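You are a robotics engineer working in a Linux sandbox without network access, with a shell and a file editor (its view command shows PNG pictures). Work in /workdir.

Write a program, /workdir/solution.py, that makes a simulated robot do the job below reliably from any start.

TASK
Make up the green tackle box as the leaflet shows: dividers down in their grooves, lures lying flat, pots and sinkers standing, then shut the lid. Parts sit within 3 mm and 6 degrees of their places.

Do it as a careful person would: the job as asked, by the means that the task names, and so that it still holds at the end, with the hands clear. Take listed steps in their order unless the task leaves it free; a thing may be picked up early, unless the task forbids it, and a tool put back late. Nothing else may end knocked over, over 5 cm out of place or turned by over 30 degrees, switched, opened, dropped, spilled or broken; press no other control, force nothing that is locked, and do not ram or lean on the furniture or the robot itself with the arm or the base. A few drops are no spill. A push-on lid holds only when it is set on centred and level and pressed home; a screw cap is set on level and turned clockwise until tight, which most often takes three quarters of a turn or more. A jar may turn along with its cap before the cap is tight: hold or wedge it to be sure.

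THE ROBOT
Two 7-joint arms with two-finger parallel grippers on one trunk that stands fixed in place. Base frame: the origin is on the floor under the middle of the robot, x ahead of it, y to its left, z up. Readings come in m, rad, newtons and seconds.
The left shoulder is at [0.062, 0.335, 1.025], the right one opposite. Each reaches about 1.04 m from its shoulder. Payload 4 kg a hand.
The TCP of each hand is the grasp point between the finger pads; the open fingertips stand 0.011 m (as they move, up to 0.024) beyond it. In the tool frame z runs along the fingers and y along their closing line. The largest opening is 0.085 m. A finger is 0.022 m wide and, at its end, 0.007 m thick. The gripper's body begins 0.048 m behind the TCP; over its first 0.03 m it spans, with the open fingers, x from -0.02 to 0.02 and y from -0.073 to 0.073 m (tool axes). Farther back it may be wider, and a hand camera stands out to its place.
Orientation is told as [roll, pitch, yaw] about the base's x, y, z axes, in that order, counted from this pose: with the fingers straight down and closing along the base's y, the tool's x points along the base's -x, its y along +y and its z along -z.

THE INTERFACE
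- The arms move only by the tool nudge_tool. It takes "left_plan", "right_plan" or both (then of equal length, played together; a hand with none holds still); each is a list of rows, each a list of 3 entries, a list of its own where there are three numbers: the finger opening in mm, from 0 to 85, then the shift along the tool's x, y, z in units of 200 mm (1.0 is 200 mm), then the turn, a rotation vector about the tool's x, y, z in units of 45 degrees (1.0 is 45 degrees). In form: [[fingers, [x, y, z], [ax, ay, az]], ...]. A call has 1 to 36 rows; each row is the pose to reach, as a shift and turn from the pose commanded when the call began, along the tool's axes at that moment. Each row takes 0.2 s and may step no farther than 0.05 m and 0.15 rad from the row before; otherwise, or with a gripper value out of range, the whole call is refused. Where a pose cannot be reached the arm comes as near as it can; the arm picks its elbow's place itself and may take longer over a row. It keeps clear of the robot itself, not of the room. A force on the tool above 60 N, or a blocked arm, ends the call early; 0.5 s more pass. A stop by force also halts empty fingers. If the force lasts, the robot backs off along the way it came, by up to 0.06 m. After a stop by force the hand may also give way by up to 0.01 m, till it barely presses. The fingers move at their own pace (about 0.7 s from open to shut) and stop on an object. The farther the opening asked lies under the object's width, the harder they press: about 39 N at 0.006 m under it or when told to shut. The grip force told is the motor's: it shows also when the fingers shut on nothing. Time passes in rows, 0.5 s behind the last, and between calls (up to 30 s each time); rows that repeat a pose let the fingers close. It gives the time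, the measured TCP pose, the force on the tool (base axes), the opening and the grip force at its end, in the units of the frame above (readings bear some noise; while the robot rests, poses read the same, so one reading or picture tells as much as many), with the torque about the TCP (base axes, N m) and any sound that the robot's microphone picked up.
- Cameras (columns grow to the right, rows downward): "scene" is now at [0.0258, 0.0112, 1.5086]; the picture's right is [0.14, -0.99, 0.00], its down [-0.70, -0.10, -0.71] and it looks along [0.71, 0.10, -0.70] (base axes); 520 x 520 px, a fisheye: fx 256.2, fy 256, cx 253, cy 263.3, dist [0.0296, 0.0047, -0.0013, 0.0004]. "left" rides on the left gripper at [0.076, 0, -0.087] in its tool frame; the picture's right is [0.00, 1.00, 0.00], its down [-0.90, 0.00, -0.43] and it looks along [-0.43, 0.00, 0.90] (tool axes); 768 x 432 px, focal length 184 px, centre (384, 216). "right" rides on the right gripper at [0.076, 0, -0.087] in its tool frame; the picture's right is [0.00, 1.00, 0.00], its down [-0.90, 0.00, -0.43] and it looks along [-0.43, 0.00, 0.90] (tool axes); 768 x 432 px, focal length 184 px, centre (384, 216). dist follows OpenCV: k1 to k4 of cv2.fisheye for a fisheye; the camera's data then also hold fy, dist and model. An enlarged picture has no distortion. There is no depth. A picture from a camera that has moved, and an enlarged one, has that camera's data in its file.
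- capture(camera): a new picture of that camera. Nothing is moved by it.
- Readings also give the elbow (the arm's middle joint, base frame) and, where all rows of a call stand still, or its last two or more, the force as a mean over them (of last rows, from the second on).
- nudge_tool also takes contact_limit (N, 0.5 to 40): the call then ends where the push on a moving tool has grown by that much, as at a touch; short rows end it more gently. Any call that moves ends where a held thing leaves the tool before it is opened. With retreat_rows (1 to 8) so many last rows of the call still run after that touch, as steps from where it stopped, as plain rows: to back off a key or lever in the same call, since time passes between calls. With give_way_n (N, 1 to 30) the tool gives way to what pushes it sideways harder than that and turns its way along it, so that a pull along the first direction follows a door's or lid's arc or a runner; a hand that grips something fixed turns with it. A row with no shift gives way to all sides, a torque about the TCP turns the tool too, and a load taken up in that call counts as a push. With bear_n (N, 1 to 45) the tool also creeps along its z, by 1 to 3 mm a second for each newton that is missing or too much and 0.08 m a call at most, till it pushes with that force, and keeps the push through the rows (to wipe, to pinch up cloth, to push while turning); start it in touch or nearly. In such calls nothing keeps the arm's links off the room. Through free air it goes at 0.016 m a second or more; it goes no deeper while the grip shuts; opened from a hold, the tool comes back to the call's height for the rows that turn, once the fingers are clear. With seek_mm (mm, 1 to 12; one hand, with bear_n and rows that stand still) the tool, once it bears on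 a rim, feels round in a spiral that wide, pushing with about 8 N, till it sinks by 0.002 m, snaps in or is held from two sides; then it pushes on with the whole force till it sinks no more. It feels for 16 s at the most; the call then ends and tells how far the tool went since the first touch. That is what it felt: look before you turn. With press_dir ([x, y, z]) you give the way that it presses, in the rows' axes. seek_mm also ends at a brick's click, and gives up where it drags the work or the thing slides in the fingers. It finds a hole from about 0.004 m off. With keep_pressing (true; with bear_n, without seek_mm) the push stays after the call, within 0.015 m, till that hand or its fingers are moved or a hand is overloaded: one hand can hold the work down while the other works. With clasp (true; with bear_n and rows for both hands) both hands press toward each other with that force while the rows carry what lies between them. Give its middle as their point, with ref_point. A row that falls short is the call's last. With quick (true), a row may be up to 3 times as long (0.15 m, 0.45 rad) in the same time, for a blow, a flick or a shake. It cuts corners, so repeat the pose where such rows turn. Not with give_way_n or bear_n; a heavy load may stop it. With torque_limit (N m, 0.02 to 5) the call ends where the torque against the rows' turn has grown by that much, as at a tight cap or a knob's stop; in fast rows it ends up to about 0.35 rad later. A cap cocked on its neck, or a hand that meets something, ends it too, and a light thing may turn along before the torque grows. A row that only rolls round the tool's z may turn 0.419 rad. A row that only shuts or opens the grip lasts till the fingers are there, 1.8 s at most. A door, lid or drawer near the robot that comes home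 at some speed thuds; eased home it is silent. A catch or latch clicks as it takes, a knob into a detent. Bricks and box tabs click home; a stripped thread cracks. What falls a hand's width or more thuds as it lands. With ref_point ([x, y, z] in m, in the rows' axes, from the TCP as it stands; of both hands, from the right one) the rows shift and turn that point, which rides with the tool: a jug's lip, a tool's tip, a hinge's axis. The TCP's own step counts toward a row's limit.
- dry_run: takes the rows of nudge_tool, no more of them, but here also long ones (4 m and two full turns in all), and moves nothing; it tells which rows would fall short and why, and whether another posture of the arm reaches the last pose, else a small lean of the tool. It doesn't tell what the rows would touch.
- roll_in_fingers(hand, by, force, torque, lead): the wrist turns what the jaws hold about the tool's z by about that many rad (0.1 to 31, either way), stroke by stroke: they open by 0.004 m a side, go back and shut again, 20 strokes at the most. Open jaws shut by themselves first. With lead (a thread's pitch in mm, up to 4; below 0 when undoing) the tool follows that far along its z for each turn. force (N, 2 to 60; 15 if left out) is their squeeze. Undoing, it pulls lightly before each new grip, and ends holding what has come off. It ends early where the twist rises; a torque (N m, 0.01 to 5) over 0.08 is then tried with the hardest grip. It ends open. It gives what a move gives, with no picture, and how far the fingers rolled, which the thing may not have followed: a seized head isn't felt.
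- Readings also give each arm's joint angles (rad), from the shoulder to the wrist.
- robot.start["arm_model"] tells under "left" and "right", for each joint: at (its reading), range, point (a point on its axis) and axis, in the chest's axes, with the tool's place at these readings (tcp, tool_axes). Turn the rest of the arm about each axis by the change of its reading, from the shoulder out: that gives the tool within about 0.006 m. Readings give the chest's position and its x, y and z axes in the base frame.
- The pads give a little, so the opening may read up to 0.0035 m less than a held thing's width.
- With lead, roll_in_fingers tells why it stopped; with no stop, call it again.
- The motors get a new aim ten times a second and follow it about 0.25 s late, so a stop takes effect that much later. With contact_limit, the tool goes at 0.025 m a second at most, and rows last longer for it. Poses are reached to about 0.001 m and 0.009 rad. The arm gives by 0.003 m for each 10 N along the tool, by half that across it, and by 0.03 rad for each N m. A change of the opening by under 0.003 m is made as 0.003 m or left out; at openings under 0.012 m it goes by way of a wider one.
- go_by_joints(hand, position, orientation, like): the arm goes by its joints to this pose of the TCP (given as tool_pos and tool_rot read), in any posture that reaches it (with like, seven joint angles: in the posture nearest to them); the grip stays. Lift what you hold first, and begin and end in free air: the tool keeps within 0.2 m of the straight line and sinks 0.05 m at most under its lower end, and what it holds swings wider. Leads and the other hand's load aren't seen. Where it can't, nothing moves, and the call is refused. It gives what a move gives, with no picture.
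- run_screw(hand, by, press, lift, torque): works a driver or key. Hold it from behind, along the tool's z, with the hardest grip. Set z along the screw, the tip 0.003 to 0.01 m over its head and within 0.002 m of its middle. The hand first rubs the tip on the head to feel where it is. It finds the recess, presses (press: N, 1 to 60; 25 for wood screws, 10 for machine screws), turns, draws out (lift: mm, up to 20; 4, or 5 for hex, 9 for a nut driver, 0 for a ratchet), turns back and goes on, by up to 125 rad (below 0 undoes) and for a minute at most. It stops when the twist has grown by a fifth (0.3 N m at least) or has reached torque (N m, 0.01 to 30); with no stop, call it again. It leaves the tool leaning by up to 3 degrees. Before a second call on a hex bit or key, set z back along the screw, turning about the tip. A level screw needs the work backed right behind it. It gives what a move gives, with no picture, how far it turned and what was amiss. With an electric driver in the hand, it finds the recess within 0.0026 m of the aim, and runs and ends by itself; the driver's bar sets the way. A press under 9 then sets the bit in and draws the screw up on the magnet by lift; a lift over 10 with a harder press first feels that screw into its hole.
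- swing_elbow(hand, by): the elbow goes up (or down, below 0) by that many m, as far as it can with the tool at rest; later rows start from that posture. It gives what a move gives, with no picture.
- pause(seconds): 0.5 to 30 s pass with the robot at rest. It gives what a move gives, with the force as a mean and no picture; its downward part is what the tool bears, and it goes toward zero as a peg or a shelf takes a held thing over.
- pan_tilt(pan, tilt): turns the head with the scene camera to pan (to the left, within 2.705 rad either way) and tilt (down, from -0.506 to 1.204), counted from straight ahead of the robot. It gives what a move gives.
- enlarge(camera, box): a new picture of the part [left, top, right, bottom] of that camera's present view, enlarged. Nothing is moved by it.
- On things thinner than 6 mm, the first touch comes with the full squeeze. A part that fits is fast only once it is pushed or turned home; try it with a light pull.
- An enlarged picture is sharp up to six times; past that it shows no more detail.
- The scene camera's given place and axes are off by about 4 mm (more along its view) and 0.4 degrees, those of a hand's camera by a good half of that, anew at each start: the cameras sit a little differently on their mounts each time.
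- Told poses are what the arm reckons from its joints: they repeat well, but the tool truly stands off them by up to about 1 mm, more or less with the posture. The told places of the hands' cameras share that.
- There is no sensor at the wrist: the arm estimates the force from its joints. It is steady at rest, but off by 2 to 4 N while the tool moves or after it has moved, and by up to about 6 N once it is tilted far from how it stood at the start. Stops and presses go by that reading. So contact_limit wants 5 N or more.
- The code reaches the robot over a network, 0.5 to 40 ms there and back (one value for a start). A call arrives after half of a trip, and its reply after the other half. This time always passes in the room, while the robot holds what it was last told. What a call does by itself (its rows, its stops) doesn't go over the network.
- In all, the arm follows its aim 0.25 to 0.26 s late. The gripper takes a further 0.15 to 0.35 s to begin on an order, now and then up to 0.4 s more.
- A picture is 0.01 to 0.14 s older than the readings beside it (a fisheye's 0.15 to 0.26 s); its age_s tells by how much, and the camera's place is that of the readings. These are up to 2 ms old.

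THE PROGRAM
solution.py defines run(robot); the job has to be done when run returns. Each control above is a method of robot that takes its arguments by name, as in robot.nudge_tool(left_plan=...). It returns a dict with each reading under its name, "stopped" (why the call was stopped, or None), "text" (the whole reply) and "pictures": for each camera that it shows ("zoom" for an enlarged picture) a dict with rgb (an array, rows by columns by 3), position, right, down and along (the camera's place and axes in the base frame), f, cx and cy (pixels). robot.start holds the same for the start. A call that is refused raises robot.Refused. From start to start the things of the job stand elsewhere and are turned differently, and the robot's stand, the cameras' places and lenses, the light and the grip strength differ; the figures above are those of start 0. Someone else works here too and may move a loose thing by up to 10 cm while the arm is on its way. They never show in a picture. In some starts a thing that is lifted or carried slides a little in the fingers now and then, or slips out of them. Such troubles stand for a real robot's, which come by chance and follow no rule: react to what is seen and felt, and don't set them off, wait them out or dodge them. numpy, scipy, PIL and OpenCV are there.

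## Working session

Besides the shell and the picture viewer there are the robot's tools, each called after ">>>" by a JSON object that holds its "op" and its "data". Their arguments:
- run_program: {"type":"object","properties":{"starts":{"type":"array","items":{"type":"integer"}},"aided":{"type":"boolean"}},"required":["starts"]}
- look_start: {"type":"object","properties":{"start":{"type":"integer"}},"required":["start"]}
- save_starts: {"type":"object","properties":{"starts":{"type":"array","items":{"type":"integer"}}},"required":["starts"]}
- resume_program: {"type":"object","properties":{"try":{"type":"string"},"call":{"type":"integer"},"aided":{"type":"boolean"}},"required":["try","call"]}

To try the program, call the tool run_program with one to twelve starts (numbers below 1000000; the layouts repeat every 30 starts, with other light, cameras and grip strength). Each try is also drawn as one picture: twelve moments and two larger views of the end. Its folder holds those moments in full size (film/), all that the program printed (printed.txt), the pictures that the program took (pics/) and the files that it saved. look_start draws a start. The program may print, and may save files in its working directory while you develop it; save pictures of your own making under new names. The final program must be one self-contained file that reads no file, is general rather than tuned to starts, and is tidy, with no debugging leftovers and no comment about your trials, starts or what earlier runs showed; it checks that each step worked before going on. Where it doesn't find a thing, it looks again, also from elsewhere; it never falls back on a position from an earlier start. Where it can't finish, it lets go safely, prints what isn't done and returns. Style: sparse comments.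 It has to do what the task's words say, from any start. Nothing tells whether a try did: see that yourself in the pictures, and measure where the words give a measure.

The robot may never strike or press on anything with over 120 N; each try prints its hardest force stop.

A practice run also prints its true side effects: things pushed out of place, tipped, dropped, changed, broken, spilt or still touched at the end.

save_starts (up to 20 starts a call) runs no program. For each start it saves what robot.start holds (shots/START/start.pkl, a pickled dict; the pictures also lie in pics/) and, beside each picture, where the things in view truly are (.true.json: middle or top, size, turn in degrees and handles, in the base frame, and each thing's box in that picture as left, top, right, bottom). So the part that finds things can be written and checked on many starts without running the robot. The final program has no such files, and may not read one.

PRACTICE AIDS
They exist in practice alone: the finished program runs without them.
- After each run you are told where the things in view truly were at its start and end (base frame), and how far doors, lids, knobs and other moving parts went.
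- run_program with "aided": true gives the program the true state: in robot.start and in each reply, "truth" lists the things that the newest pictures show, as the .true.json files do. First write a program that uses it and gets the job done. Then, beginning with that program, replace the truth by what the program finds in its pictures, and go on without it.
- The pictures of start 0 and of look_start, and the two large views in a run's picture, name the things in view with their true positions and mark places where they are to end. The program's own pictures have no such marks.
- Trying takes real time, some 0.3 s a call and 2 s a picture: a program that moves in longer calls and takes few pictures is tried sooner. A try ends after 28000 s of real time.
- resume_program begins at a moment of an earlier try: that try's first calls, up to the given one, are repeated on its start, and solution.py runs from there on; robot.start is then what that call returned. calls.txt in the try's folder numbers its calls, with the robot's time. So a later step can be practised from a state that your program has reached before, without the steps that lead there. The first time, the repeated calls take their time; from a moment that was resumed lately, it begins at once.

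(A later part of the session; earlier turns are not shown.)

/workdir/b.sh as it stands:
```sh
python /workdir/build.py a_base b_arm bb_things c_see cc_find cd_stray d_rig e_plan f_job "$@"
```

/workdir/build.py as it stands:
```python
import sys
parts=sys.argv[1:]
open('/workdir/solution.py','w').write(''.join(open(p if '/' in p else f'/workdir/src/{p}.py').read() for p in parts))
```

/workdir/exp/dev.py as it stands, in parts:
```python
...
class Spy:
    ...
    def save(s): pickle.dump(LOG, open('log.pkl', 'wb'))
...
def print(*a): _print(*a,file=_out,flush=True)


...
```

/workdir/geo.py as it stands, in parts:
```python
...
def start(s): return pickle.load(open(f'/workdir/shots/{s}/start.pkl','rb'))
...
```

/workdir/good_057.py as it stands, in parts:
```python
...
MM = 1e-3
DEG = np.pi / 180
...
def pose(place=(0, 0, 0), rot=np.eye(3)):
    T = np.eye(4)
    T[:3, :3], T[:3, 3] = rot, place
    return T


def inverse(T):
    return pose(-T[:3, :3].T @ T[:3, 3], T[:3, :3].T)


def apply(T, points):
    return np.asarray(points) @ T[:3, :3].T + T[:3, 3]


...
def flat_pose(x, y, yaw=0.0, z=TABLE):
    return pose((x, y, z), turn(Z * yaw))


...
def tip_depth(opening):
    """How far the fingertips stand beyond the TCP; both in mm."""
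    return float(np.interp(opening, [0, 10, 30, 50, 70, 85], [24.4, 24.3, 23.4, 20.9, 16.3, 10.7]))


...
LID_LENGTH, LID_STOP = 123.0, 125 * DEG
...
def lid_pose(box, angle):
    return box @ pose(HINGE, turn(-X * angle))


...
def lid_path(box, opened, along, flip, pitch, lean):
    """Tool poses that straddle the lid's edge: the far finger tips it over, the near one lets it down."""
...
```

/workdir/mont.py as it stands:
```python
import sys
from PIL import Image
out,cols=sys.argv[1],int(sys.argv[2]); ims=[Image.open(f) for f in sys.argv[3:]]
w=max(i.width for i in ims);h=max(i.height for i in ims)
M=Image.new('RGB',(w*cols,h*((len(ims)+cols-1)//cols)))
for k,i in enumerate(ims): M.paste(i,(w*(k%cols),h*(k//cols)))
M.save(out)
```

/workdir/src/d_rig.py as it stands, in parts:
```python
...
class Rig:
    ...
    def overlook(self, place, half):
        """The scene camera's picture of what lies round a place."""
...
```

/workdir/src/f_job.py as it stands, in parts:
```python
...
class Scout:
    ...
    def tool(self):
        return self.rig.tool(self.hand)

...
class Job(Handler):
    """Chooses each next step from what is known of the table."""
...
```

```bash
cd /workdir; cat src/cc_find.py
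```

```text
# ---------------------------------------------------------------- finding things

def patches(mask, least, most):
    """Middle, long axis' heading and cells of each patch whose area lies between so many square mm."""
    labels, _ = ndimage.label(mask)
    found = []
    for number, window in enumerate(ndimage.find_objects(labels), 1):
        cells = np.argwhere(labels[window] == number) + [window[0].start, window[1].start]
        if least <= len(cells) * (Map.STEP / MM) ** 2 <= most:
            axis = np.linalg.eigh(np.cov(cells.T))[1][:, 1]
            found.append((cells.mean(0), np.arctan2(axis[1], axis[0]), cells))
    return found


def tidied(mask, close=0, opened=0):
    """The mask with gaps closed, then thin parts removed; sizes in mm."""
    mask = mask.astype(np.uint8)
    for operation, size in ((cv2.MORPH_CLOSE, close), (cv2.MORPH_OPEN, opened)):
        size = 2 * int(size * MM / Map.STEP / 2) + 1
        mask = cv2.morphologyEx(mask, operation, cv2.getStructuringElement(cv2.MORPH_ELLIPSE, (size, size)))
    return mask > 0


class Colours:
    """Lightness, chroma and hue of a picture, told against the table's own grey."""

    def __init__(self, colours, window=25):
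        self.light = colours.mean(2)
        red, yellow = colours[..., 0] - colours[..., 1:].mean(2), 0.866 * (colours[..., 1] - colours[..., 2])
        self.chroma, self.hue = np.hypot(red, yellow), np.arctan2(yellow, red) / DEG
        small = np.clip(128 + 100 * self.light[::2, ::2], 0, 255).astype(np.uint8)
        self.local = self.light - (cv2.resize(cv2.medianBlur(small, window), self.light.shape[::-1]) - 128.0) / 100

    def coloured(self, low, high, least):
        return ((self.hue - low) % 360 < high - low) & (self.chroma > least)

    def evidence(self, kind):
        if kind is SINKER:
            return (self.local < -0.13) & (self.chroma < 0.25)
        if kind is POPPER:
            return (self.local > 0.2) & (self.chroma < 0.14) & (self.light > 0.25) | self.coloured(*RED.hue, 0.3)
        if kind is DIVIDER:
            return self.coloured(*kind.hue, 0.1) & (self.chroma < 0.45) & (self.light > 0.1)
        return self.coloured(*kind.hue, 0.2 if kind.round else 0.3)


class Scan(Map, Colours):
    """A map of the table top, on which what has been found is covered."""

    def __init__(self, views):
        Map.__init__(self, views, TABLE, (0.12, -0.76), (1.0, 0.70))
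        self.views, self.eye, self.free = views, views[0].eye, self.seen.copy()
        middle = self.seen & (np.abs(self.points[..., 0] - 0.52) < 0.13) & (np.abs(self.points[..., 1] + 0.05) < 0.45)
        Colours.__init__(self, self.log - np.median(self.log[middle], axis=0))

    def shadow(self, points, grow=0):
        """The cells that a convex body hides from the camera."""
        drop = np.maximum(self.eye[2] - points[:, 2:], 0.02)
        cells = self.index(self.eye + (points - self.eye) * (self.eye[2] - self.z) / drop)
        ring = cv2.convexHull(np.rint(cells[:, ::-1]).astype(np.int32))
        mask = cv2.fillConvexPoly(np.zeros(self.seen.shape, np.uint8), ring, 1)
        return cv2.polylines(mask, [ring], True, 1, 1 + int(2 * grow * MM / self.STEP)) > 0

    def cover(self, blocks, grow):
        for b in blocks:
            self.free &= ~self.shadow(ends(b), grow)

    def lifted(self, index, height):
        """The place of something that high which shows at this cell."""
        place = self.place(index)
        return place + (self.eye[:2] - place) * height / (self.eye[2] - self.z)

    def best_view(self, place):
        return min(self.views, key=lambda v: np.abs(v.project(place) / v.rgb.shape[1::-1] - 0.5).max())

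    def sights(self, T, shape):
        return [(self.best_view(T[:3, 3]), shape)]

    def table_edges(self):
        """The x of the table's front edge and the y of the wall at its left."""
        light = cv2.GaussianBlur(self.light, (0, 0), 1)
        (i0, j0), (i1, j1) = self.index([[0.47, -0.45], [0.62, 0.42]]).astype(int)
        ahead = np.quantile(light[4:i0, j0:j1] - light[:i0 - 4, j0:j1], 0.3, axis=1)
        beside = np.quantile(light[i0:i1, j1:], 0.3, axis=0)
        front = np.flatnonzero(ahead > 0.45 * ahead.max()).max(initial=0)
        wall = np.append(np.flatnonzero(beside > 0.2), len(beside))[0]
        return self.place((front + 2, j1 + wall))

    def cards(self):
        """Poses of the two leaflets that stand on the table, each at the middle of its foot."""
        light = cv2.GaussianBlur(self.light, (0, 0), 1)
        behind = np.roll(light, -3, 0)
        plain = (self.chroma < 0.14) & (light < 0.25) & (np.abs(self.local) < 0.25)
        foot = np.clip((behind - np.roll(light, 2, 0) - 0.03) / 0.1, 0, 1) * (behind > 0.03)
        foot *= np.roll(ndimage.uniform_filter1d(plain.astype(np.float32), 16, axis=0), 12, 0) ** 2
        foot = np.where(self.seen, ndimage.maximum_filter1d(foot, 3, axis=0) * self.free, 0.3).astype(np.float32)
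        foot[:int(self.index([0.55, 0])[0])] = 0
        width, slopes, scores = int(CARD_SIZE[0] * MM / self.STEP), np.arange(-0.24, 0.24, 0.008), []
        window = np.concatenate([np.full(40, -0.25 / 40), np.full(width, 1 / width), np.full(40, -0.25 / 40)])
        for slope in slopes:
            lean = np.float32([[1, 0, 0], [slope, 1, -slope * foot.shape[1] / 2]])
            level = cv2.warpAffine(foot, lean, foot.shape[::-1], flags=cv2.INTER_LINEAR | cv2.WARP_INVERSE_MAP)
            scores.append(cv2.filter2D(level, -1, window[None], borderType=cv2.BORDER_CONSTANT)[::2, ::4])
        scores, found = np.array(scores), []
        while len(found) < 2 and scores.max() > 0.25:
            k, row, column = np.array(np.unravel_index(scores.argmax(), scores.shape)) * [1, 2, 4]
            scores[:, :, max(0, (column - width) // 4):(column + width) // 4] = 0
            T = flat_pose(*self.place((row + slopes[k] * (column - foot.shape[1] / 2), column)), -np.arctan(slopes[k]))
            found.append(fit(T, [(view, CARD_SHAPE) for view in self.views],
                             shifts(6 * MM, X) + shifts(40 * MM, T[:3, 1]) + turns(1.5 * DEG, Z))[0])
        return found

    def box(self, before):
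        """Pose and lid angle of the box, looked for also where it was before; None for both if it isn't seen."""
        green, guesses, found = self.coloured(100, 150, 0.11) & self.free, [] if before is None else [before], []
        for gaps in (12, 36):
            for _, _, cells in patches(tidied(green, gaps, 30), 15000, 80000):
                middle, sides, angle = cv2.minAreaRect(cells.astype(np.float32))
                guesses += [flat_pose(*self.lifted(middle, 17 * MM), (angle + 90 * quarter) * DEG)
                            for quarter in ((0, 2) if sides[0] > sides[1] else (1, 3))]
        for T in guesses:
            T, quality = fit(T, [(view, BOX_SHAPE) for view in self.views], shifts(22 * MM, X, Y) + turns(9 * DEG, Z))
            opened, seen = find_lid(T, self.views, np.array([3, 95, 107, 119, 131, 143]) * DEG)
            stayed = before is not None and apart(T, before)[1] < 1
            found.append((quality + seen + 0.2 * stayed * (quality + seen > 0.6), T, opened))
        quality, T, opened = max(found, key=lambda f: f[0], default=(0, None, None))
        return (T, opened) if quality > 0.6 else (None, None)

    def rack(self):
        """The rack's pose, or None."""
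        wood = tidied(self.coloured(5, 65, 0.15) & self.free, 12, 16)
        found = [(None, 0.3)]
        for middle, heading, cells in patches(wood, 4000, 20000):
            T = flat_pose(*self.lifted(middle, 12 * MM), heading)
            found.append(fit(T, self.sights(T, RACK_SHAPE), shifts(25 * MM, T[:3, 0]) + shifts(12 * MM, T[:3, 1])
                             + turns(8 * DEG, Z)))
        return max(found, key=lambda f: f[1])[0]

    def things(self, kind, count, doubts=()):
        """The likeliest things of a kind; each is then covered, so that it isn't found twice."""
        marked = self.evidence(kind) & self.free
        least, most, opened = {"divider": (600, 2600, 9), "lure": (200, 2600, 5), "pot": (50, 1300, 2.5),
                               "sinker": (50, 900, 5)}[kind.form]
        found = []
        for middle, heading, cells in patches(tidied(marked, 5, opened), least, most) if count else ():
            poses = [] if kind is DIVIDER else [flat_pose(*self.lifted(middle, kind.height * 0.6), heading + a)
                                                 for a in ((0,) if kind.round else (0, np.pi))]
            if kind.fallen is not None:
                poses += [flat_pose(*self.lifted(middle, kind.width / 2 * MM), heading + a * DEG) @ kind.fallen
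                          for a in (range(0, 360, 90) if kind.round else (90,))]
            tried = []
            for T in poses:
                thing = Thing(kind, T)
                thing.T, thing.quality = refit(thing, [self.best_view(thing.place)], 12 * MM, 25 * DEG)
                inside = self.shadow(apply(thing.T, kind.shape[0][0]))
                overlap = (marked & inside).sum() / max((inside & self.free).sum(), 0.4 * inside.sum(), len(cells))
                thing.quality *= min(1, 0.35 + overlap) * (1 if thing.upright or not kind.round else 0.85)
                tried.append(thing)
            found.append(max(tried, key=lambda thing: thing.quality))
        kept = []
        for thing in sorted(found, key=lambda thing: -thing.quality):
            others = [other.place for other in kept] + [other.place for other in doubts if other.kind is kind]
            if len(kept) < count and thing.quality > 0.25 and all(np.linalg.norm(thing.place - p) > 0.02 for p in others):
                kept.append(thing)
                self.free &= ~self.shadow(apply(thing.T, kind.cloud), 5)
        return kept


def refit(thing, views, reach, spin, blockers=(), rise=0):
    """Fits a thing that rests on something level; where that fits badly, from starts all round as well."""
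    kind, T = thing.kind, thing.T
    across = unit(T[:3, 1] * [1, 1, 0] + 1e-6 * Y)
    sights = [(view, kind.shape) for view in views]

    def attempt(T, along):
        moves = shifts(along, np.cross(across, Z)) + shifts(min(reach, 0.01), across) + (shifts(rise, Z) if rise else [])
        return fit(T, sights, moves + ([] if kind.round and thing.upright else turns(spin, Z)), blockers)

    found = [attempt(T, min(reach, 0.01))]
    if reach > 0.015 and found[0][1] < 0.72:
        found += [attempt(shifted(T, way * distance), 7 * MM) for distance, step in ((0.5 * reach, 60), (0.9 * reach, 36))
                  for way in spun(pose(), step)[:, :3, 0]]
    T, quality = max(found, key=lambda f: f[1])
    if kind.form == "lure" and reach > 0.015 and quality < 0.72:
        found += [attempt(start, 0.028) for start in spun(T, 180)]
    return max(found, key=lambda f: f[1])


def share_in_view(thing, views, blockers):
    seen, whole = (sum(len(outline(thing.T, thing.kind.shape, view, b)[0]) for view in views) for b in (blockers, ()))
    return seen / max(whole, 1)


def find_roll(lure, view):
    """How far a lure is rolled about its length, told by its eye; None if the eye doesn't show."""
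    kind, rolls = lure.kind, np.arange(-70, 70, 0.5) * DEG
    eye = lathe([(0.5, 0), (2.05, 0)]) + [0.355 * np.ptp(kind.cloud[:, 0]), 0.7 * MM, 0.54 * kind.height]
    eyes = eye + np.outer(np.arange(-4.5, 4.6, 0.25), X)[:, None] * MM
    pixels = view.project(apply(lure.T, eyes @ turn(-np.outer(rolls, X))[:, None] + kind.middle))
    colours = view.sample(pixels.reshape(-1, len(eye), 2)) @ np.float32([0.6, 0.6, -0.2])
    pupil, ring = colours[:, :36], colours[:, 36:]
    score = (ring.mean(1) - ring.std(1) - pupil.mean(1) - pupil.std(1)).reshape(len(rolls), -1).max(1)
    weight = np.maximum(score - 0.75 * score.max(), 0) * (np.abs(rolls - rolls[score.argmax()]) < 8 * DEG)
    return np.average(rolls, weights=weight) if score.max() > 0.2 else None


def shows_eye(lure, view):
    roll = find_roll(lure, view)
    return roll is not None and abs(roll) < 50 * DEG


def speckles(lure, view, screens):
    """The fine pattern on a lure's upper side, laid out flat; zero where it is hidden or glares."""
    along, angle = np.meshgrid(np.linspace(-0.3, 0.22, 120), np.linspace(-1, 1, 80))
    radius = np.interp(along, *LURE_PROFILE.T[::-1]) / 2
    points = np.dstack([along, radius * np.sin(angle), radius * np.cos(angle)]) * np.ptp(lure.kind.cloud, axis=0)
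    points = apply(lure.T, points + lure.kind.middle)
    light = view.sample(view.project(points)).mean(2)
    fine = np.clip(cv2.GaussianBlur(light, (0, 0), 0.8) - cv2.GaussianBlur(light, (0, 0), 3), -0.03, 0.03)
    blocked = hidden(view.eye, points.reshape(-1, 3), np.vstack([view.blockers, screens])).reshape(light.shape)
    edges = cv2.GaussianBlur(fine, (0, 0), 2.5) > 0.016
    return fine * ~ndimage.binary_dilation(blocked | edges | (light > np.log(261)), iterations=4)


def likeness(known, pattern):
    """How well two patterns match; NaN if either shows too little."""
    part = known[18:-18, 8:-8]
    enough = min(np.mean(a != 0) for a in (part, pattern)) > 0.4
    return cv2.matchTemplate(pattern, part, cv2.TM_CCORR_NORMED).max() if enough else np.nan


def find_lid(box, views, angles):
    """The lid's angle, and the share of its outline and of its tab seen there."""
    def shown(angle):
        T, whole = fit(lid_pose(box, angle), [(view, LID_SHAPE) for view in views], turns(7 * DEG, box[:3, 0]) + shifts(MM, X, Y))
        tab = fit(T, [(view, LID_SHAPE[3:]) for view in views], shifts(2 * MM, X, Y))[1]
        return T, 0.7 * whole + 0.3 * tab - 0.13 * (angle < 20 * DEG)  # the box's rim alone passes for a shut lid's frame

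    T, quality = max(map(shown, angles), key=lambda f: f[1])
    local = inverse(box) @ T
    angle = np.arctan2(local[1, 2], local[1, 1])
    return LID_STOP if abs(angle - LID_STOP) < 4 * DEG else angle, quality
```

```bash
cd /workdir; P=runs/057_start209/pics; python mont.py /tmp/m.png 3 $P/255_zoom.png $P/256_zoom.png $P/258_zoom.png $P/263_zoom.png $P/266_zoom.png $P/268_zoom.png $P/272_zoom.png $P/275_zoom.png $P/277_zoom.png; python -c "
from PIL import Image; i=Image.open('/tmp/m.png'); print(i.size); i.thumbnail((1600,1600)); i.save('/tmp/m.png')"; grep -n "left the tool" -r runs/057_start209/printed.txt; cat $P/263_zoom.json
```

```text
(2304, 1560)
1:Looking again: stopped (left hand): the held thing left the tool; the commanded pose is now the measured one
{"position": [0.3956, 0.2698, 0.9356], "right": [-0.742, 0.6704, -0.0012], "down": [0.6041, 0.6695, 0.4323], "along": [0.2905, 0.32, -0.9018], "f": 254.0, "cx": 388.8, "cy": 298.9, "age_s": 0.02}
```

View /tmp/m.png

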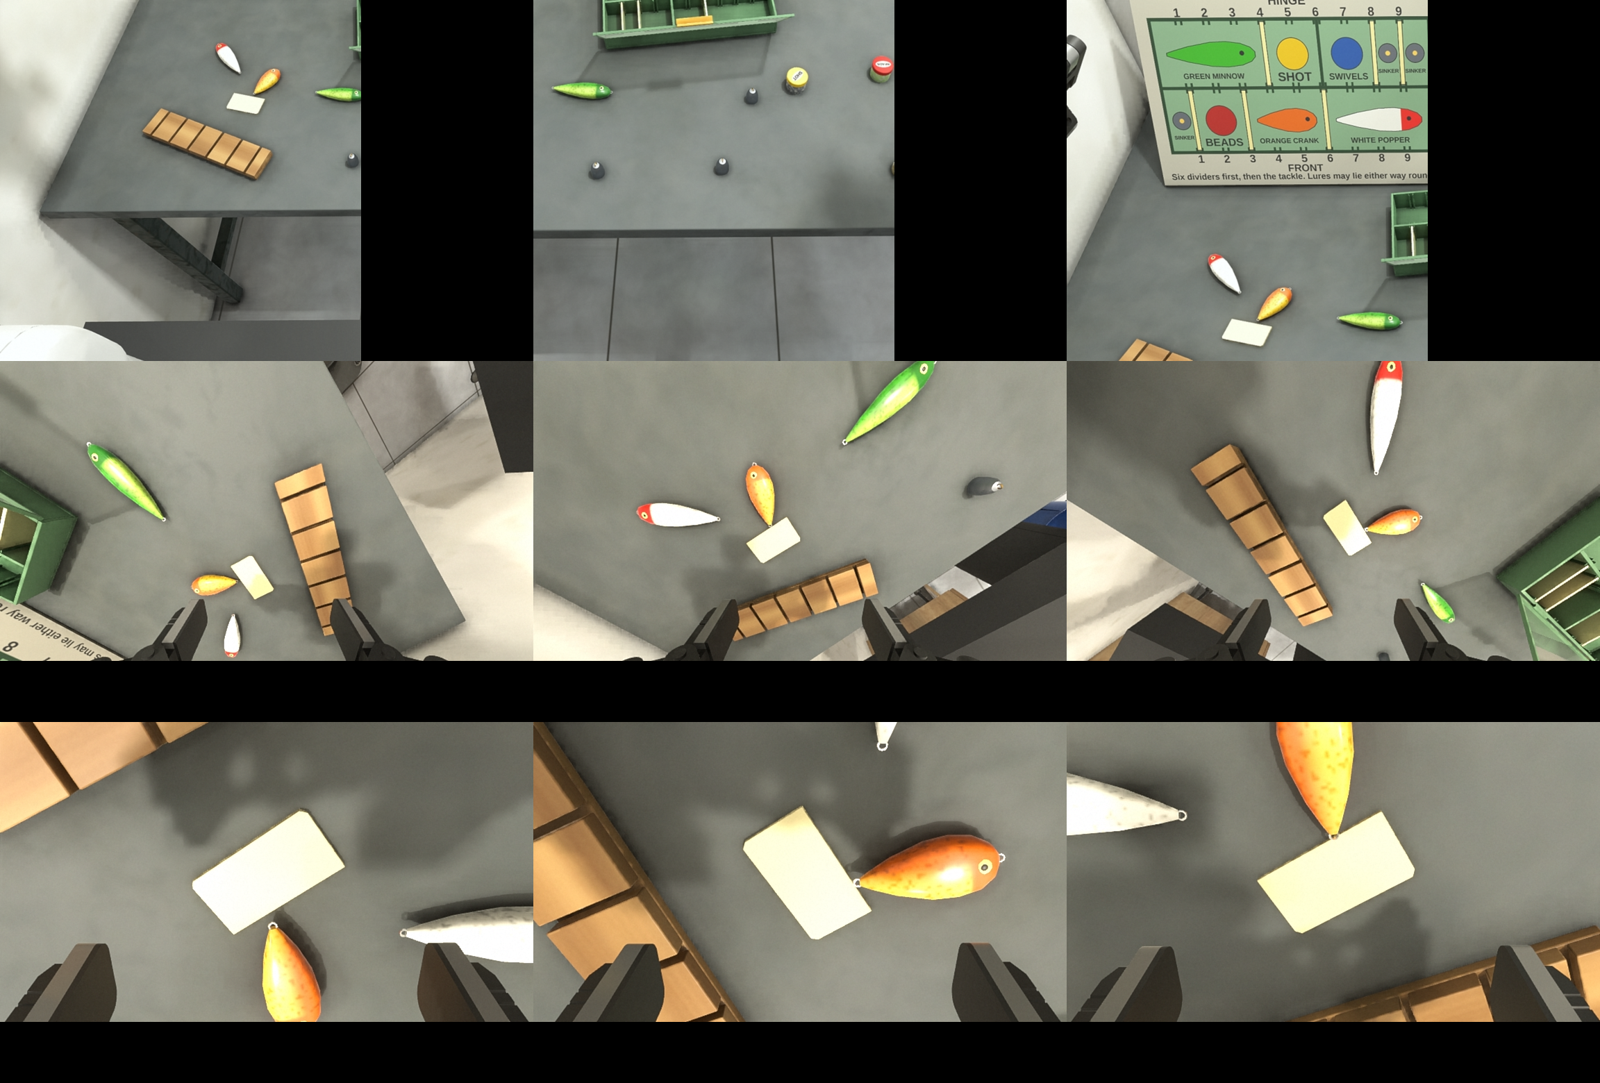

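```bash
cd /workdir; cat src/c_see.py | sed -n 1,60p; grep -n "DIVIDER = " -A10 src/bb_things.py; python - <<'EOF'
import numpy as np
from PIL import Image
for n,p,t in (('272',(385,210),(200,300)),('275',(400,210),(560,60)),('277',(390,220),(200,300)),('263',(362,310),(250,200)),('266',(345,260),(450,200)),('255',(352,148),(420,250))):
    a=np.asarray(Image.open(f'runs/057_start209/pics/{n}_zoom.png').convert('RGB')).astype(float)
    c=a[p[1]-3:p[1]+4,p[0]-3:p[0]+4].mean((0,1)); g=a[t[1]-5:t[1]+5,t[0]-5:t[0]+5].mean((0,1))
    l=np.log(c+8)-np.log(g+8); red=l[0]-l[1:].mean(); y=.866*(l[1]-l[2])
    print(n,c.round(),g.round(),'chroma',round(np.hypot(red,y),3),'hue',round(np.degrees(np.arctan2(y,red))),'light',l.mean().round(2))
EOF
```

```text
# ---------------------------------------------------------------- pictures

class View:
    """A picture without distortion, and the camera that took it."""

    def __init__(self, picture, camera=None, blockers=()):
        self.rgb, self.blockers = picture["rgb"], np.reshape(blockers, (-1, 16))
        self.f, self.centre = picture["f"], np.array([picture["cx"], picture["cy"]]) - 0.5
        if camera is None:
            camera = pose(picture["position"], np.array([picture[k] for k in ("right", "down", "along")]).T)
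        self.camera = camera
        self.log = cv2.GaussianBlur(np.log(self.rgb.astype(np.float32) + 12), (0, 0), 0.8)

    @property
    def eye(self):
        return self.camera[:3, 3]

    def project(self, points):
        local = (points - self.eye) @ self.camera[:3, :3]
        return self.centre + self.f * local[..., :2] / np.maximum(local[..., 2:], 1e-3)

    def inside(self, pixels, border=2):
        return ((pixels > border) & (pixels < np.array(self.rgb.shape[1::-1]) - 1 - border)).all(-1)

    def sample(self, pixels):
        return cv2.remap(self.log, pixels.astype(np.float32), None, cv2.INTER_LINEAR,
                         borderMode=cv2.BORDER_REPLICATE)


class Map:
    """Pictures laid out flat on a level plane, in logarithmic colours; rows run along x."""

    STEP = 1.25 * MM

    def __init__(self, views, z, low=(0.12, -0.62), high=(1.0, 0.70)):
        self.low, self.z = np.array(low), z
        xs, ys = (np.arange(a, b, self.STEP) for a, b in zip(low, high))
        self.points = grid(xs, ys, [z]).reshape(len(xs), len(ys), 3)
        self.log = np.zeros(self.points.shape, np.float32)
        total = np.zeros(self.points.shape[:2], np.float32)
        for view in views:
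            pixels = view.project(self.points)
            edge = np.minimum(pixels, np.array(view.rgb.shape[1::-1]) - 1 - pixels).min(2)
            weight = np.clip(edge / 30, 0, 1) ** 2
            self.log += view.sample(pixels) * weight[..., None]
            total += weight
        self.seen = total > 0.005
        self.log /= np.maximum(total, 1e-6)[..., None]

    def place(self, index):
        return self.low + np.asarray(index) * self.STEP

    def index(self, place):
        return (np.asarray(place)[..., :2] - self.low) / self.STEP


def outline(T, shape, view, blockers=(), spacing=5.0):
    """Visible points on the outlines of a shape's convex pieces, their outward normals and cues."""
87:DIVIDER = divider()
88-SINKER = Kind("sinker", "sinker",
89-              [(lathe([(8, 0), (8, 7), (7.6, 11), (6.6, 16), (5.4, 19.5), (4.1, 22)]), ANY), (lathe([(4.1, 22)]), BRIGHT)],
90-              [block((-r, r), (-r, r), (0.5, top)) for r, top in ((7, 17), (4.6, 22.5), (2.4, 27))], 14)
91-POPPER = lure("white popper", 78, 22, 17, (1, 0, 0), None)
92-CRANK = lure("orange crank", 54, 24, 17, (0.8, 0, -0.5), (12, 64))
93-MINNOW = lure("green minnow", 78, 20, 16, (0, 0.8, -0.5), (58, 120))
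94-RED = pot("red bead pot", (1, -1, 0), (-20, 14))
95-YELLOW = pot("yellow shot pot", (0.5, 0.5, -1), (42, 68))
96-BLUE = pot("blue swivel pot", (-1, 0, 1), (195, 240))
97-KINDS = (DIVIDER, POPPER, CRANK, MINNOW, RED, YELLOW, BLUE, SINKER)
272 [255. 254. 240.] [162. 161. 147.] chroma 0.033 hue -128 light 0.45
275 [254. 254. 230.] [132. 132. 118.] chroma 0.005 hue -166 light 0.63
277 [254. 254. 217.] [98. 97. 87.] chroma 0.049 hue 66 light 0.89
263 [254. 255. 238.] [158. 159. 144.] chroma 0.025 hue -108 light 0.46
266 [255. 255. 235.] [157. 157. 143.] chroma 0.01 hue -111 light 0.47
255 [251. 255. 236.] [132. 139. 134.] chroma 0.059 hue 31 light 0.58
```

```bash
cd /workdir; awk '$2>880 && $2<1010{print $1,$2,$4,$5,$6,$7}' runs/057_start211/calls.txt | tr '\n' ';' | cut -c1-3500; grep -v "^[0-9]* [0-9.]* s [a-z_]*$" runs/057_start211/calls.txt | head
```

```text
699 881.2 nudge_tool   ;700 882.1 nudge_tool   ;701 885.3 go_by_joints   ;702 887.0 nudge_tool   ;703 889.8 go_by_joints   ;704 889.8 enlarge   ;705 889.9 enlarge   ;706 892.6 nudge_tool   ;707 892.6 enlarge   ;708 894.2 nudge_tool   ;709 895.2 nudge_tool   ;710 896.8 nudge_tool   ;711 900.5 go_by_joints   ;712 901.5 go_by_joints   ;713 901.5 enlarge   ;714 901.6 enlarge   ;715 903.0 nudge_tool   ;716 904.6 nudge_tool   ;717 906.1 nudge_tool   ;718 906.8 nudge_tool   ;719 910.3 go_by_joints   ;720 910.3 enlarge   ;721 910.3 enlarge   ;722 910.3 enlarge   ;723 910.4 enlarge   ;724 910.4 enlarge   ;725 910.4 enlarge   ;726 913.7 nudge_tool   ;727 916.6 go_by_joints   ;728 916.6 enlarge   ;729 921.7 go_by_joints   ;730 921.8 enlarge   ;731 926.9 go_by_joints   ;732 926.9 enlarge   ;733 932.0 go_by_joints   ;734 932.0 enlarge   ;735 936.0 go_by_joints   ;736 939.5 go_by_joints   ;737 939.5 enlarge   ;738 939.6 enlarge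   ;739 942.3 nudge_tool   ;740 942.3 enlarge   ;741 943.7 nudge_tool   ;742 944.6 nudge_tool   ;743 946.4 go_by_joints   ;744 946.4 enlarge   ;745 946.4 enlarge   ;746 949.2 nudge_tool   ;747 949.2 enlarge   ;748 950.6 nudge_tool   ;749 951.5 nudge_tool   ;750 954.8 go_by_joints   ;751 956.3 nudge_tool   ;752 967.1 go_by_joints   ;753 967.1 enlarge   ;754 967.2 enlarge   ;755 970.0 nudge_tool   ;756 970.0 enlarge   ;757 971.4 nudge_tool   ;758 972.3 nudge_tool   ;759 973.7 nudge_tool   ;760 977.3 go_by_joints   ;761 978.4 go_by_joints   ;762 978.4 enlarge   ;763 978.5 enlarge   ;764 979.8 nudge_tool   ;765 981.4 nudge_tool   ;766 983.5 nudge_tool   ;767 985.0 nudge_tool   ;768 988.5 go_by_joints   ;769 988.5 enlarge   ;770 988.5 enlarge   ;771 988.5 enlarge   ;772 988.5 enlarge   ;773 988.5 enlarge   ;774 988.5 enlarge   ;775 991.9 nudge_tool   ;776 995.1 go_by_joints   ;777 995.1 enlarge   ;778 1000.2 go_by_joints   ;779 1000.2 enlarge   ;780 1005.4 go_by_joints   ;781 1005.4 enlarge   ;
```

```bash
cd /workdir; ls runs/057_start211/pics | grep png | awk -F_ '$1>800' | tr '\n' ' '; grep -n "LID_\|def lid_pose" -A1 src/bb_things.py | head -60
```

```text
1001_zoom.png 1008_zoom.png 1009_zoom.png 1011_zoom.png 807_zoom.png 808_zoom.png 810_zoom.png 816_zoom.png 817_zoom.png 823_zoom.png 824_zoom.png 825_zoom.png 826_zoom.png 827_zoom.png 828_zoom.png 831_zoom.png 833_zoom.png 835_zoom.png 837_zoom.png 840_zoom.png 841_zoom.png 844_zoom.png 848_zoom.png 849_zoom.png 851_zoom.png 857_zoom.png 858_zoom.png 860_zoom.png 866_zoom.png 867_zoom.png 873_zoom.png 874_zoom.png 875_zoom.png 876_zoom.png 877_zoom.png 878_zoom.png 881_zoom.png 884_zoom.png 886_zoom.png 888_zoom.png 891_zoom.png 892_zoom.png 894_zoom.png 898_zoom.png 899_zoom.png 901_zoom.png 907_zoom.png 908_zoom.png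 910_zoom.png 916_zoom.png 917_zoom.png 924_zoom.png 925_zoom.png 926_zoom.png 927_zoom.png 928_zoom.png 929_zoom.png 932_zoom.png 934_zoom.png 936_zoom.png 938_zoom.png 941_zoom.png 942_zoom.png 944_zoom.png 948_zoom.png 949_zoom.png 951_zoom.png 958_zoom.png 959_zoom.png 961_zoom.png 967_zoom.png 968_zoom.png 974_zoom.png 975_zoom.png 976_zoom.png 977_zoom.png 978_zoom.png 979_zoom.png 982_zoom.png 984_zoom.png 986_zoom.png 988_zoom.png 991_zoom.png 992_zoom.png 994_zoom.png 998_zoom.png 999_zoom.png 9:LID_LENGTH, LID_STOP = 123.0, 125 * DEG
10-LURE_PROFILE = np.array([(0.1, -0.5), (0.6, -0.27), (0.92, -0.04), (1, 0.17), (0.88, 0.34), (0.56, 0.46), (0.14, 0.5)])
--
33:LID_FRAME = [((-123, -119), (-LID_LENGTH, -2)), ((119, 123), (-LID_LENGTH, -2)), ((-123, 123), (-LID_LENGTH, -119))]
34:LID_SHAPE = ([(corners(x, y, (-0.5, 2.5)), np.array([-1.0, 1.0, 0.0])) for x, y in LID_FRAME]
35-             + [(corners((-22, 22), (-132, -120), (-8, 3)), np.array([1.0, 0.0, -1.0]))])
36:LID_OPAQUE = np.array([block(x, y, (-0.5, 2.5)) for x, y in LID_FRAME] + [block((-22, 22), (-133, -118), (-9, 4))])
37:LID_BODY = np.array([block((-123, 123), (-60, 0), (-0.5, 3), 1), block((-122, 122), (1 - LID_LENGTH, -60), (-0.5, 3), 4),
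38-                     block((-22, 22), (-133, -118), (-9, 4), 4)])
--
138:def lid_pose(box, angle):
139-    return box @ pose(HINGE, turn(-X * angle))
```

```bash
cd /workdir; P=runs/057_start211/pics; python mont.py /tmp/m.png 2 $P/816_zoom.png $P/817_zoom.png $P/866_zoom.png $P/867_zoom.png; cat > exp/x.py <<'EOF'
def main(robot):
    job=Job(robot); rig=job.rig
    print(robot.start['text'][:1500])
    r=robot.capture(camera='left'); r=robot.enlarge(camera='left',box=[284,200,484,312]); print(robot.truth)
    rig.overlook(np.array([0.65,0.1,0.85]),40); print([t for t in robot.truth if 'tackle' in t['name']])
    print(rig.tool('left'))
EOF
sh b.sh exp/dev.py exp/x.py
```

```text
(no output)
```

View /tmp/m.png

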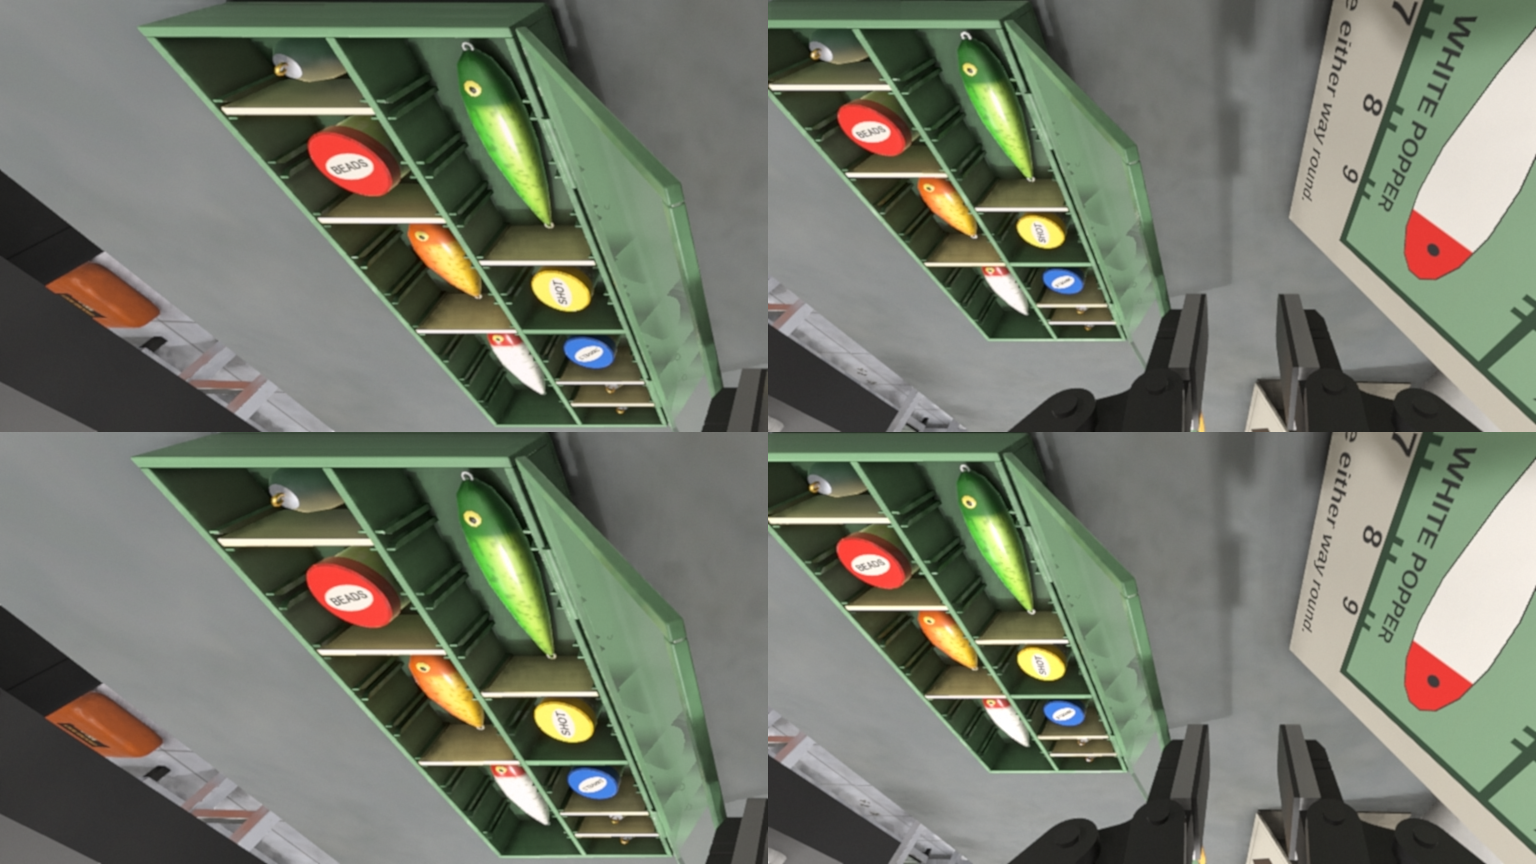

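>>> {"op": "resume_program", "data": {"try": "057_start211", "call": 716, "aided": true}}

```text
start 211: the program ran to its end; ended at 906 s after 8 calls; force stops 0; side effects: tb lid is still touched; picture: runs/058_start211/film.png
truly, at the start (base frame, m): green tackle box middle [0.587, 0.086, 0.757], turned -86.0 degrees; box divider middle [0.401, 0.455, 0.761], turned -73.0 degrees; box divider middle [0.411, 0.422, 0.761], turned -73.0 degrees; box divider middle [0.421, 0.39, 0.761], turned -73.0 degrees; box divider middle [0.432, 0.357, 0.761], turned -73.0 degrees; box divider middle [0.442, 0.325, 0.761], turned -73.0 degrees; box divider middle [0.452, 0.293, 0.761], turned -73.0 degrees; green minnow lure middle [0.439, 0.173, 0.748], turned 144.0 degrees; white popper lure middle [0.625, 0.279, 0.748], turned 89.0 degrees; orange crank lure middle [0.605, 0.481, 0.748], turned 121.0 degrees; yellow shot pot middle [0.764, -0.03, 0.753], turned 116.0 degrees; blue swivel pot middle [0.626, -0.321, 0.753], turned 155.0 degrees; red bead pot middle [0.698, 0.079, 0.753], turned -2.0 degrees; bell sinker middle [0.445, 0.09, 0.753], turned -84.0 degrees; bell sinker middle [0.627, -0.261, 0.753], turned -31.0 degrees; bell sinker middle [0.626, -0.074, 0.753], turned -127.0 degrees
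truly, at the end (base frame, m): green tackle box middle [0.588, 0.085, 0.757], turned -87.0 degrees; box divider middle [0.556, 0.131, 0.759], turned -87.0 degrees; box divider middle [0.56, 0.059, 0.759], turned -87.0 degrees; box divider middle [0.554, 0.179, 0.759], turned -87.0 degrees; box divider middle [0.623, -0.009, 0.759], turned -87.0 degrees; box divider middle [0.621, 0.015, 0.759], turned -87.0 degrees; box divider middle [0.616, 0.111, 0.759], turned -87.0 degrees; green minnow lure middle [0.614, 0.158, 0.752], turned 93.0 degrees; white popper lure middle [0.563, 0.011, 0.752], turned 90.0 degrees; orange crank lure middle [0.558, 0.094, 0.752], turned 92.0 degrees; yellow shot pot middle [0.619, 0.088, 0.757], turned 83.0 degrees; blue swivel pot middle [0.62, 0.039, 0.757], turned -145.0 degrees; red bead pot middle [0.555, 0.155, 0.757], turned 17.0 degrees; bell sinker middle [0.623, 0.002, 0.757], turned -35.0 degrees; bell sinker middle [0.624, -0.022, 0.757], turned -29.0 degrees; bell sinker middle [0.553, 0.192, 0.757], turned -132.0 degrees
truly, parts that move: tackle box lid turns from 0 (shut) to 125 (open) degrees: 124.5 at the start, 124.5 to 124.5 on the way, 124.5 at the end
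```

```bash
cd /workdir; cut -c1-700 runs/058_start211/log.txt | head -40; ls runs/058_start211/pics | grep png | tail
```

```text
t: 904.6
left_tool_pos: [0.7442, 0.1568, 0.8623]
left_tool_rot: [-0.002, -0.342, -1.518]
left_force: [1.5, 1.3, 2.5]
left_torque: [-0.2, 0.15, 0.08]
left_width: 0.0237
left_grip_force: 0.0
left_joint angles: [0.29, 1.14, 0.679, 0.689, -0.955, 1.478, -1.459]
left_elbow: [0.43, 0.2269, 1.1969]
right_tool_pos: [0.4003, -0.3281, 1.1752]
right_tool_rot: [0.075, 0.056, -2.195]
right_force: [0.5, 1.8, 1.4]
right_torque: [-0.24, -0.04, -0.04]
right_width: 0.0
right_grip_force: 21.2
right_joint angles: [0.059, -0.003, 0.059, 1.454, -0.002, 1.597, 0.944]
right_elbow: [0.0599, -0.3352, 1.4459]
left joints allow a turn about the tool's z of: [4.712, -1.571]
chest position: [0.0001, -0.0, 1.0247]
chest axes: [[1.0, 0.0, 0.0], [0.0, 1.0, 0.0], [0.0, 0.0, 1.0]]
head pan, tilt: [0.002, 0.901]
stopped in row 4 (left hand): the force on the tool changed by as much as was asked; the commanded pose now lies on the row's line, as far along as the tool got
[{'name': 'green tackle box', 'centre': [0.588, 0.085, 0.757], 'size': [0.246, 0.121, 0.034], 'yaw': -87.0, 'tilt': 0, 'foot_top_z': [0.74, 0.774]}, {'name': 'box divider', 'centre': [0.556, 0.131, 0.759], 'size': [0.003, 0.055, 0.03], 'yaw': -87.0, 'tilt': 0, 'foot_top_z': [0.744, 0.773]}, {'name': 'box divider', 'centre': [0.56, 0.059, 0.759], 'size': [0.003, 0.055, 0.03], 'yaw': -87.0, 'tilt': 0, 'foot_top_z': [0.744, 0.773]}, {'name': 'box divider', 'centre': [0.554, 0.179, 0.759], 'size': [0.003, 0.055, 0.03], 'yaw': -87.0, 'tilt': 0, 'foot_top_z': [0.744, 0.773]}, {'name': 'box divider', 'centre': [0.623, -0.009, 0.759], 'size': [0.003, 0.055, 0.03], 'yaw': -87.0, 'tilt': 0, 'foot_top_
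[{'name': 'green tackle box', 'centre': [0.588, 0.085, 0.757], 'size': [0.246, 0.121, 0.034], 'yaw': -87.0, 'tilt': 0, 'foot_top_z': [0.74, 0.774]}]
[[-0.04971557  0.99864     0.01570093  0.7441    ]
 [ 0.9407731   0.05210189 -0.3350095   0.1568    ]
 [-0.33537193 -0.00188417 -0.94208392  0.8624    ]
 [ 0.          0.          0.          1.        ]]
770_left.png
771_right.png
772_left.png
773_zoom.png
775_scene.png
776_zoom.png
777_scene.png
```

```bash
cd /workdir; P=runs/058_start211/pics; python mont.py /tmp/m.png 2 $P/772_left.png $P/773_zoom.png $P/776_zoom.png; python - <<'EOF'
import sys; sys.path.insert(0,'/workdir')
import importlib.util
from good_057 import *
B=flat_pose(0.588,0.085,-87*DEG)
T=np.array([[-0.04971557,0.99864,0.01570093,0.7441],[0.9407731,0.05210189,-0.3350095,0.1568],[-0.33537193,-0.00188417,-0.94208392,0.8624],[0,0,0,1]])
tip=apply(inverse(B)@T,Z*tip_depth(24)*MM); print('tip',tip/MM)
for a in (124.5,128.5,120,115): print(a,apply(lid_pose(pose(),a*DEG),np.array([-60,1-LID_LENGTH,1])*MM)/MM)
p=lid_path(pose(),125*DEG,-60,0,20,25)[0]; print(apply(p,Z*tip_depth(24)*MM)/MM)
EOF
```

```text
tip [-55.59370012 159.59991661 100.10087361]
124.5 [-60.         132.42568709 134.47698877]
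128.5 [-60.         139.22939383 129.3556805 ]
120 [-60.         124.3660254  139.65509926]
115 [-60.         114.96573572 144.64693176]
[-64.10424172 129.55423367 117.40617546]
```

View /tmp/m.png

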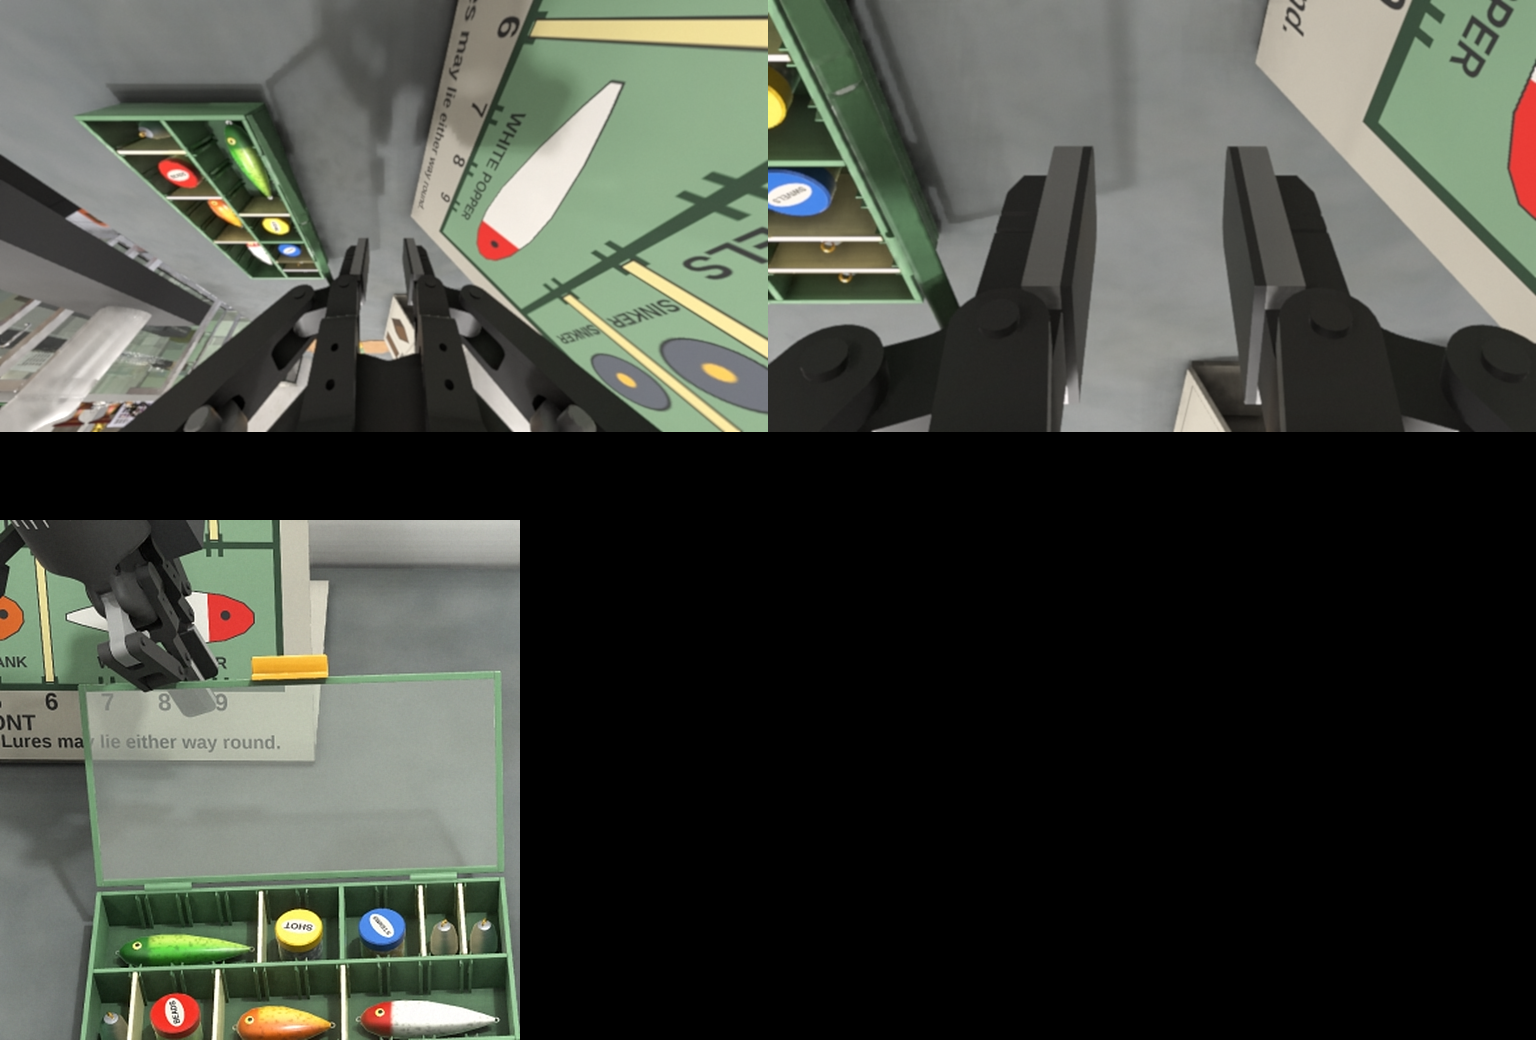

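```bash
cd /workdir; for d in runs/04[0-9]_start* runs/05[01]_start*; do [ -f $d/log.txt ] && echo "$(basename $d):$(grep -o 'lid [0-9]*' $d/log.txt | awk '{print $2}' | sort -n | uniq | tr '\n' ',')"; done | tr '\n' ' ' | cut -c1-3000; grep -rh "lid" shots/1/pics/*scene*.true.json | head -5 | cut -c1-300
```

```text
040_start122:125, 040_start124:125, 040_start125:125, 041_start123:125, 041_start124:125, 041_start128:125, 042_start122:,125, 042_start125:,125, 042_start126:,125, 042_start127:,125, 042_start128:,125, 042_start129:129, 042_start130:125, 042_start131:,125, 043_start129:125, 044_start129:125, 045_start129:125, 046_start129:125, 047_start129:125, 048_start132:125, 048_start133:,125, 048_start134:,125, 048_start135:,125, 048_start136:,125, 048_start137:,125, 048_start138:,125, 048_start139:,125, 048_start140:125, 048_start141:,125, 048_start142:,125, 048_start143:121, 049_start144:,125, 049_start145:,125, 049_start146:,125, 049_start147:125, 049_start148:,125, 049_start149:,125, 049_start150:,125, 049_start151:,125, 049_start152:,125, 049_start153:125, 049_start154:,125, 049_start155:,125, 050_start150: 051_start156:125, 051_start158:,125, 051_start159:,125, 051_start161:125, 
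```

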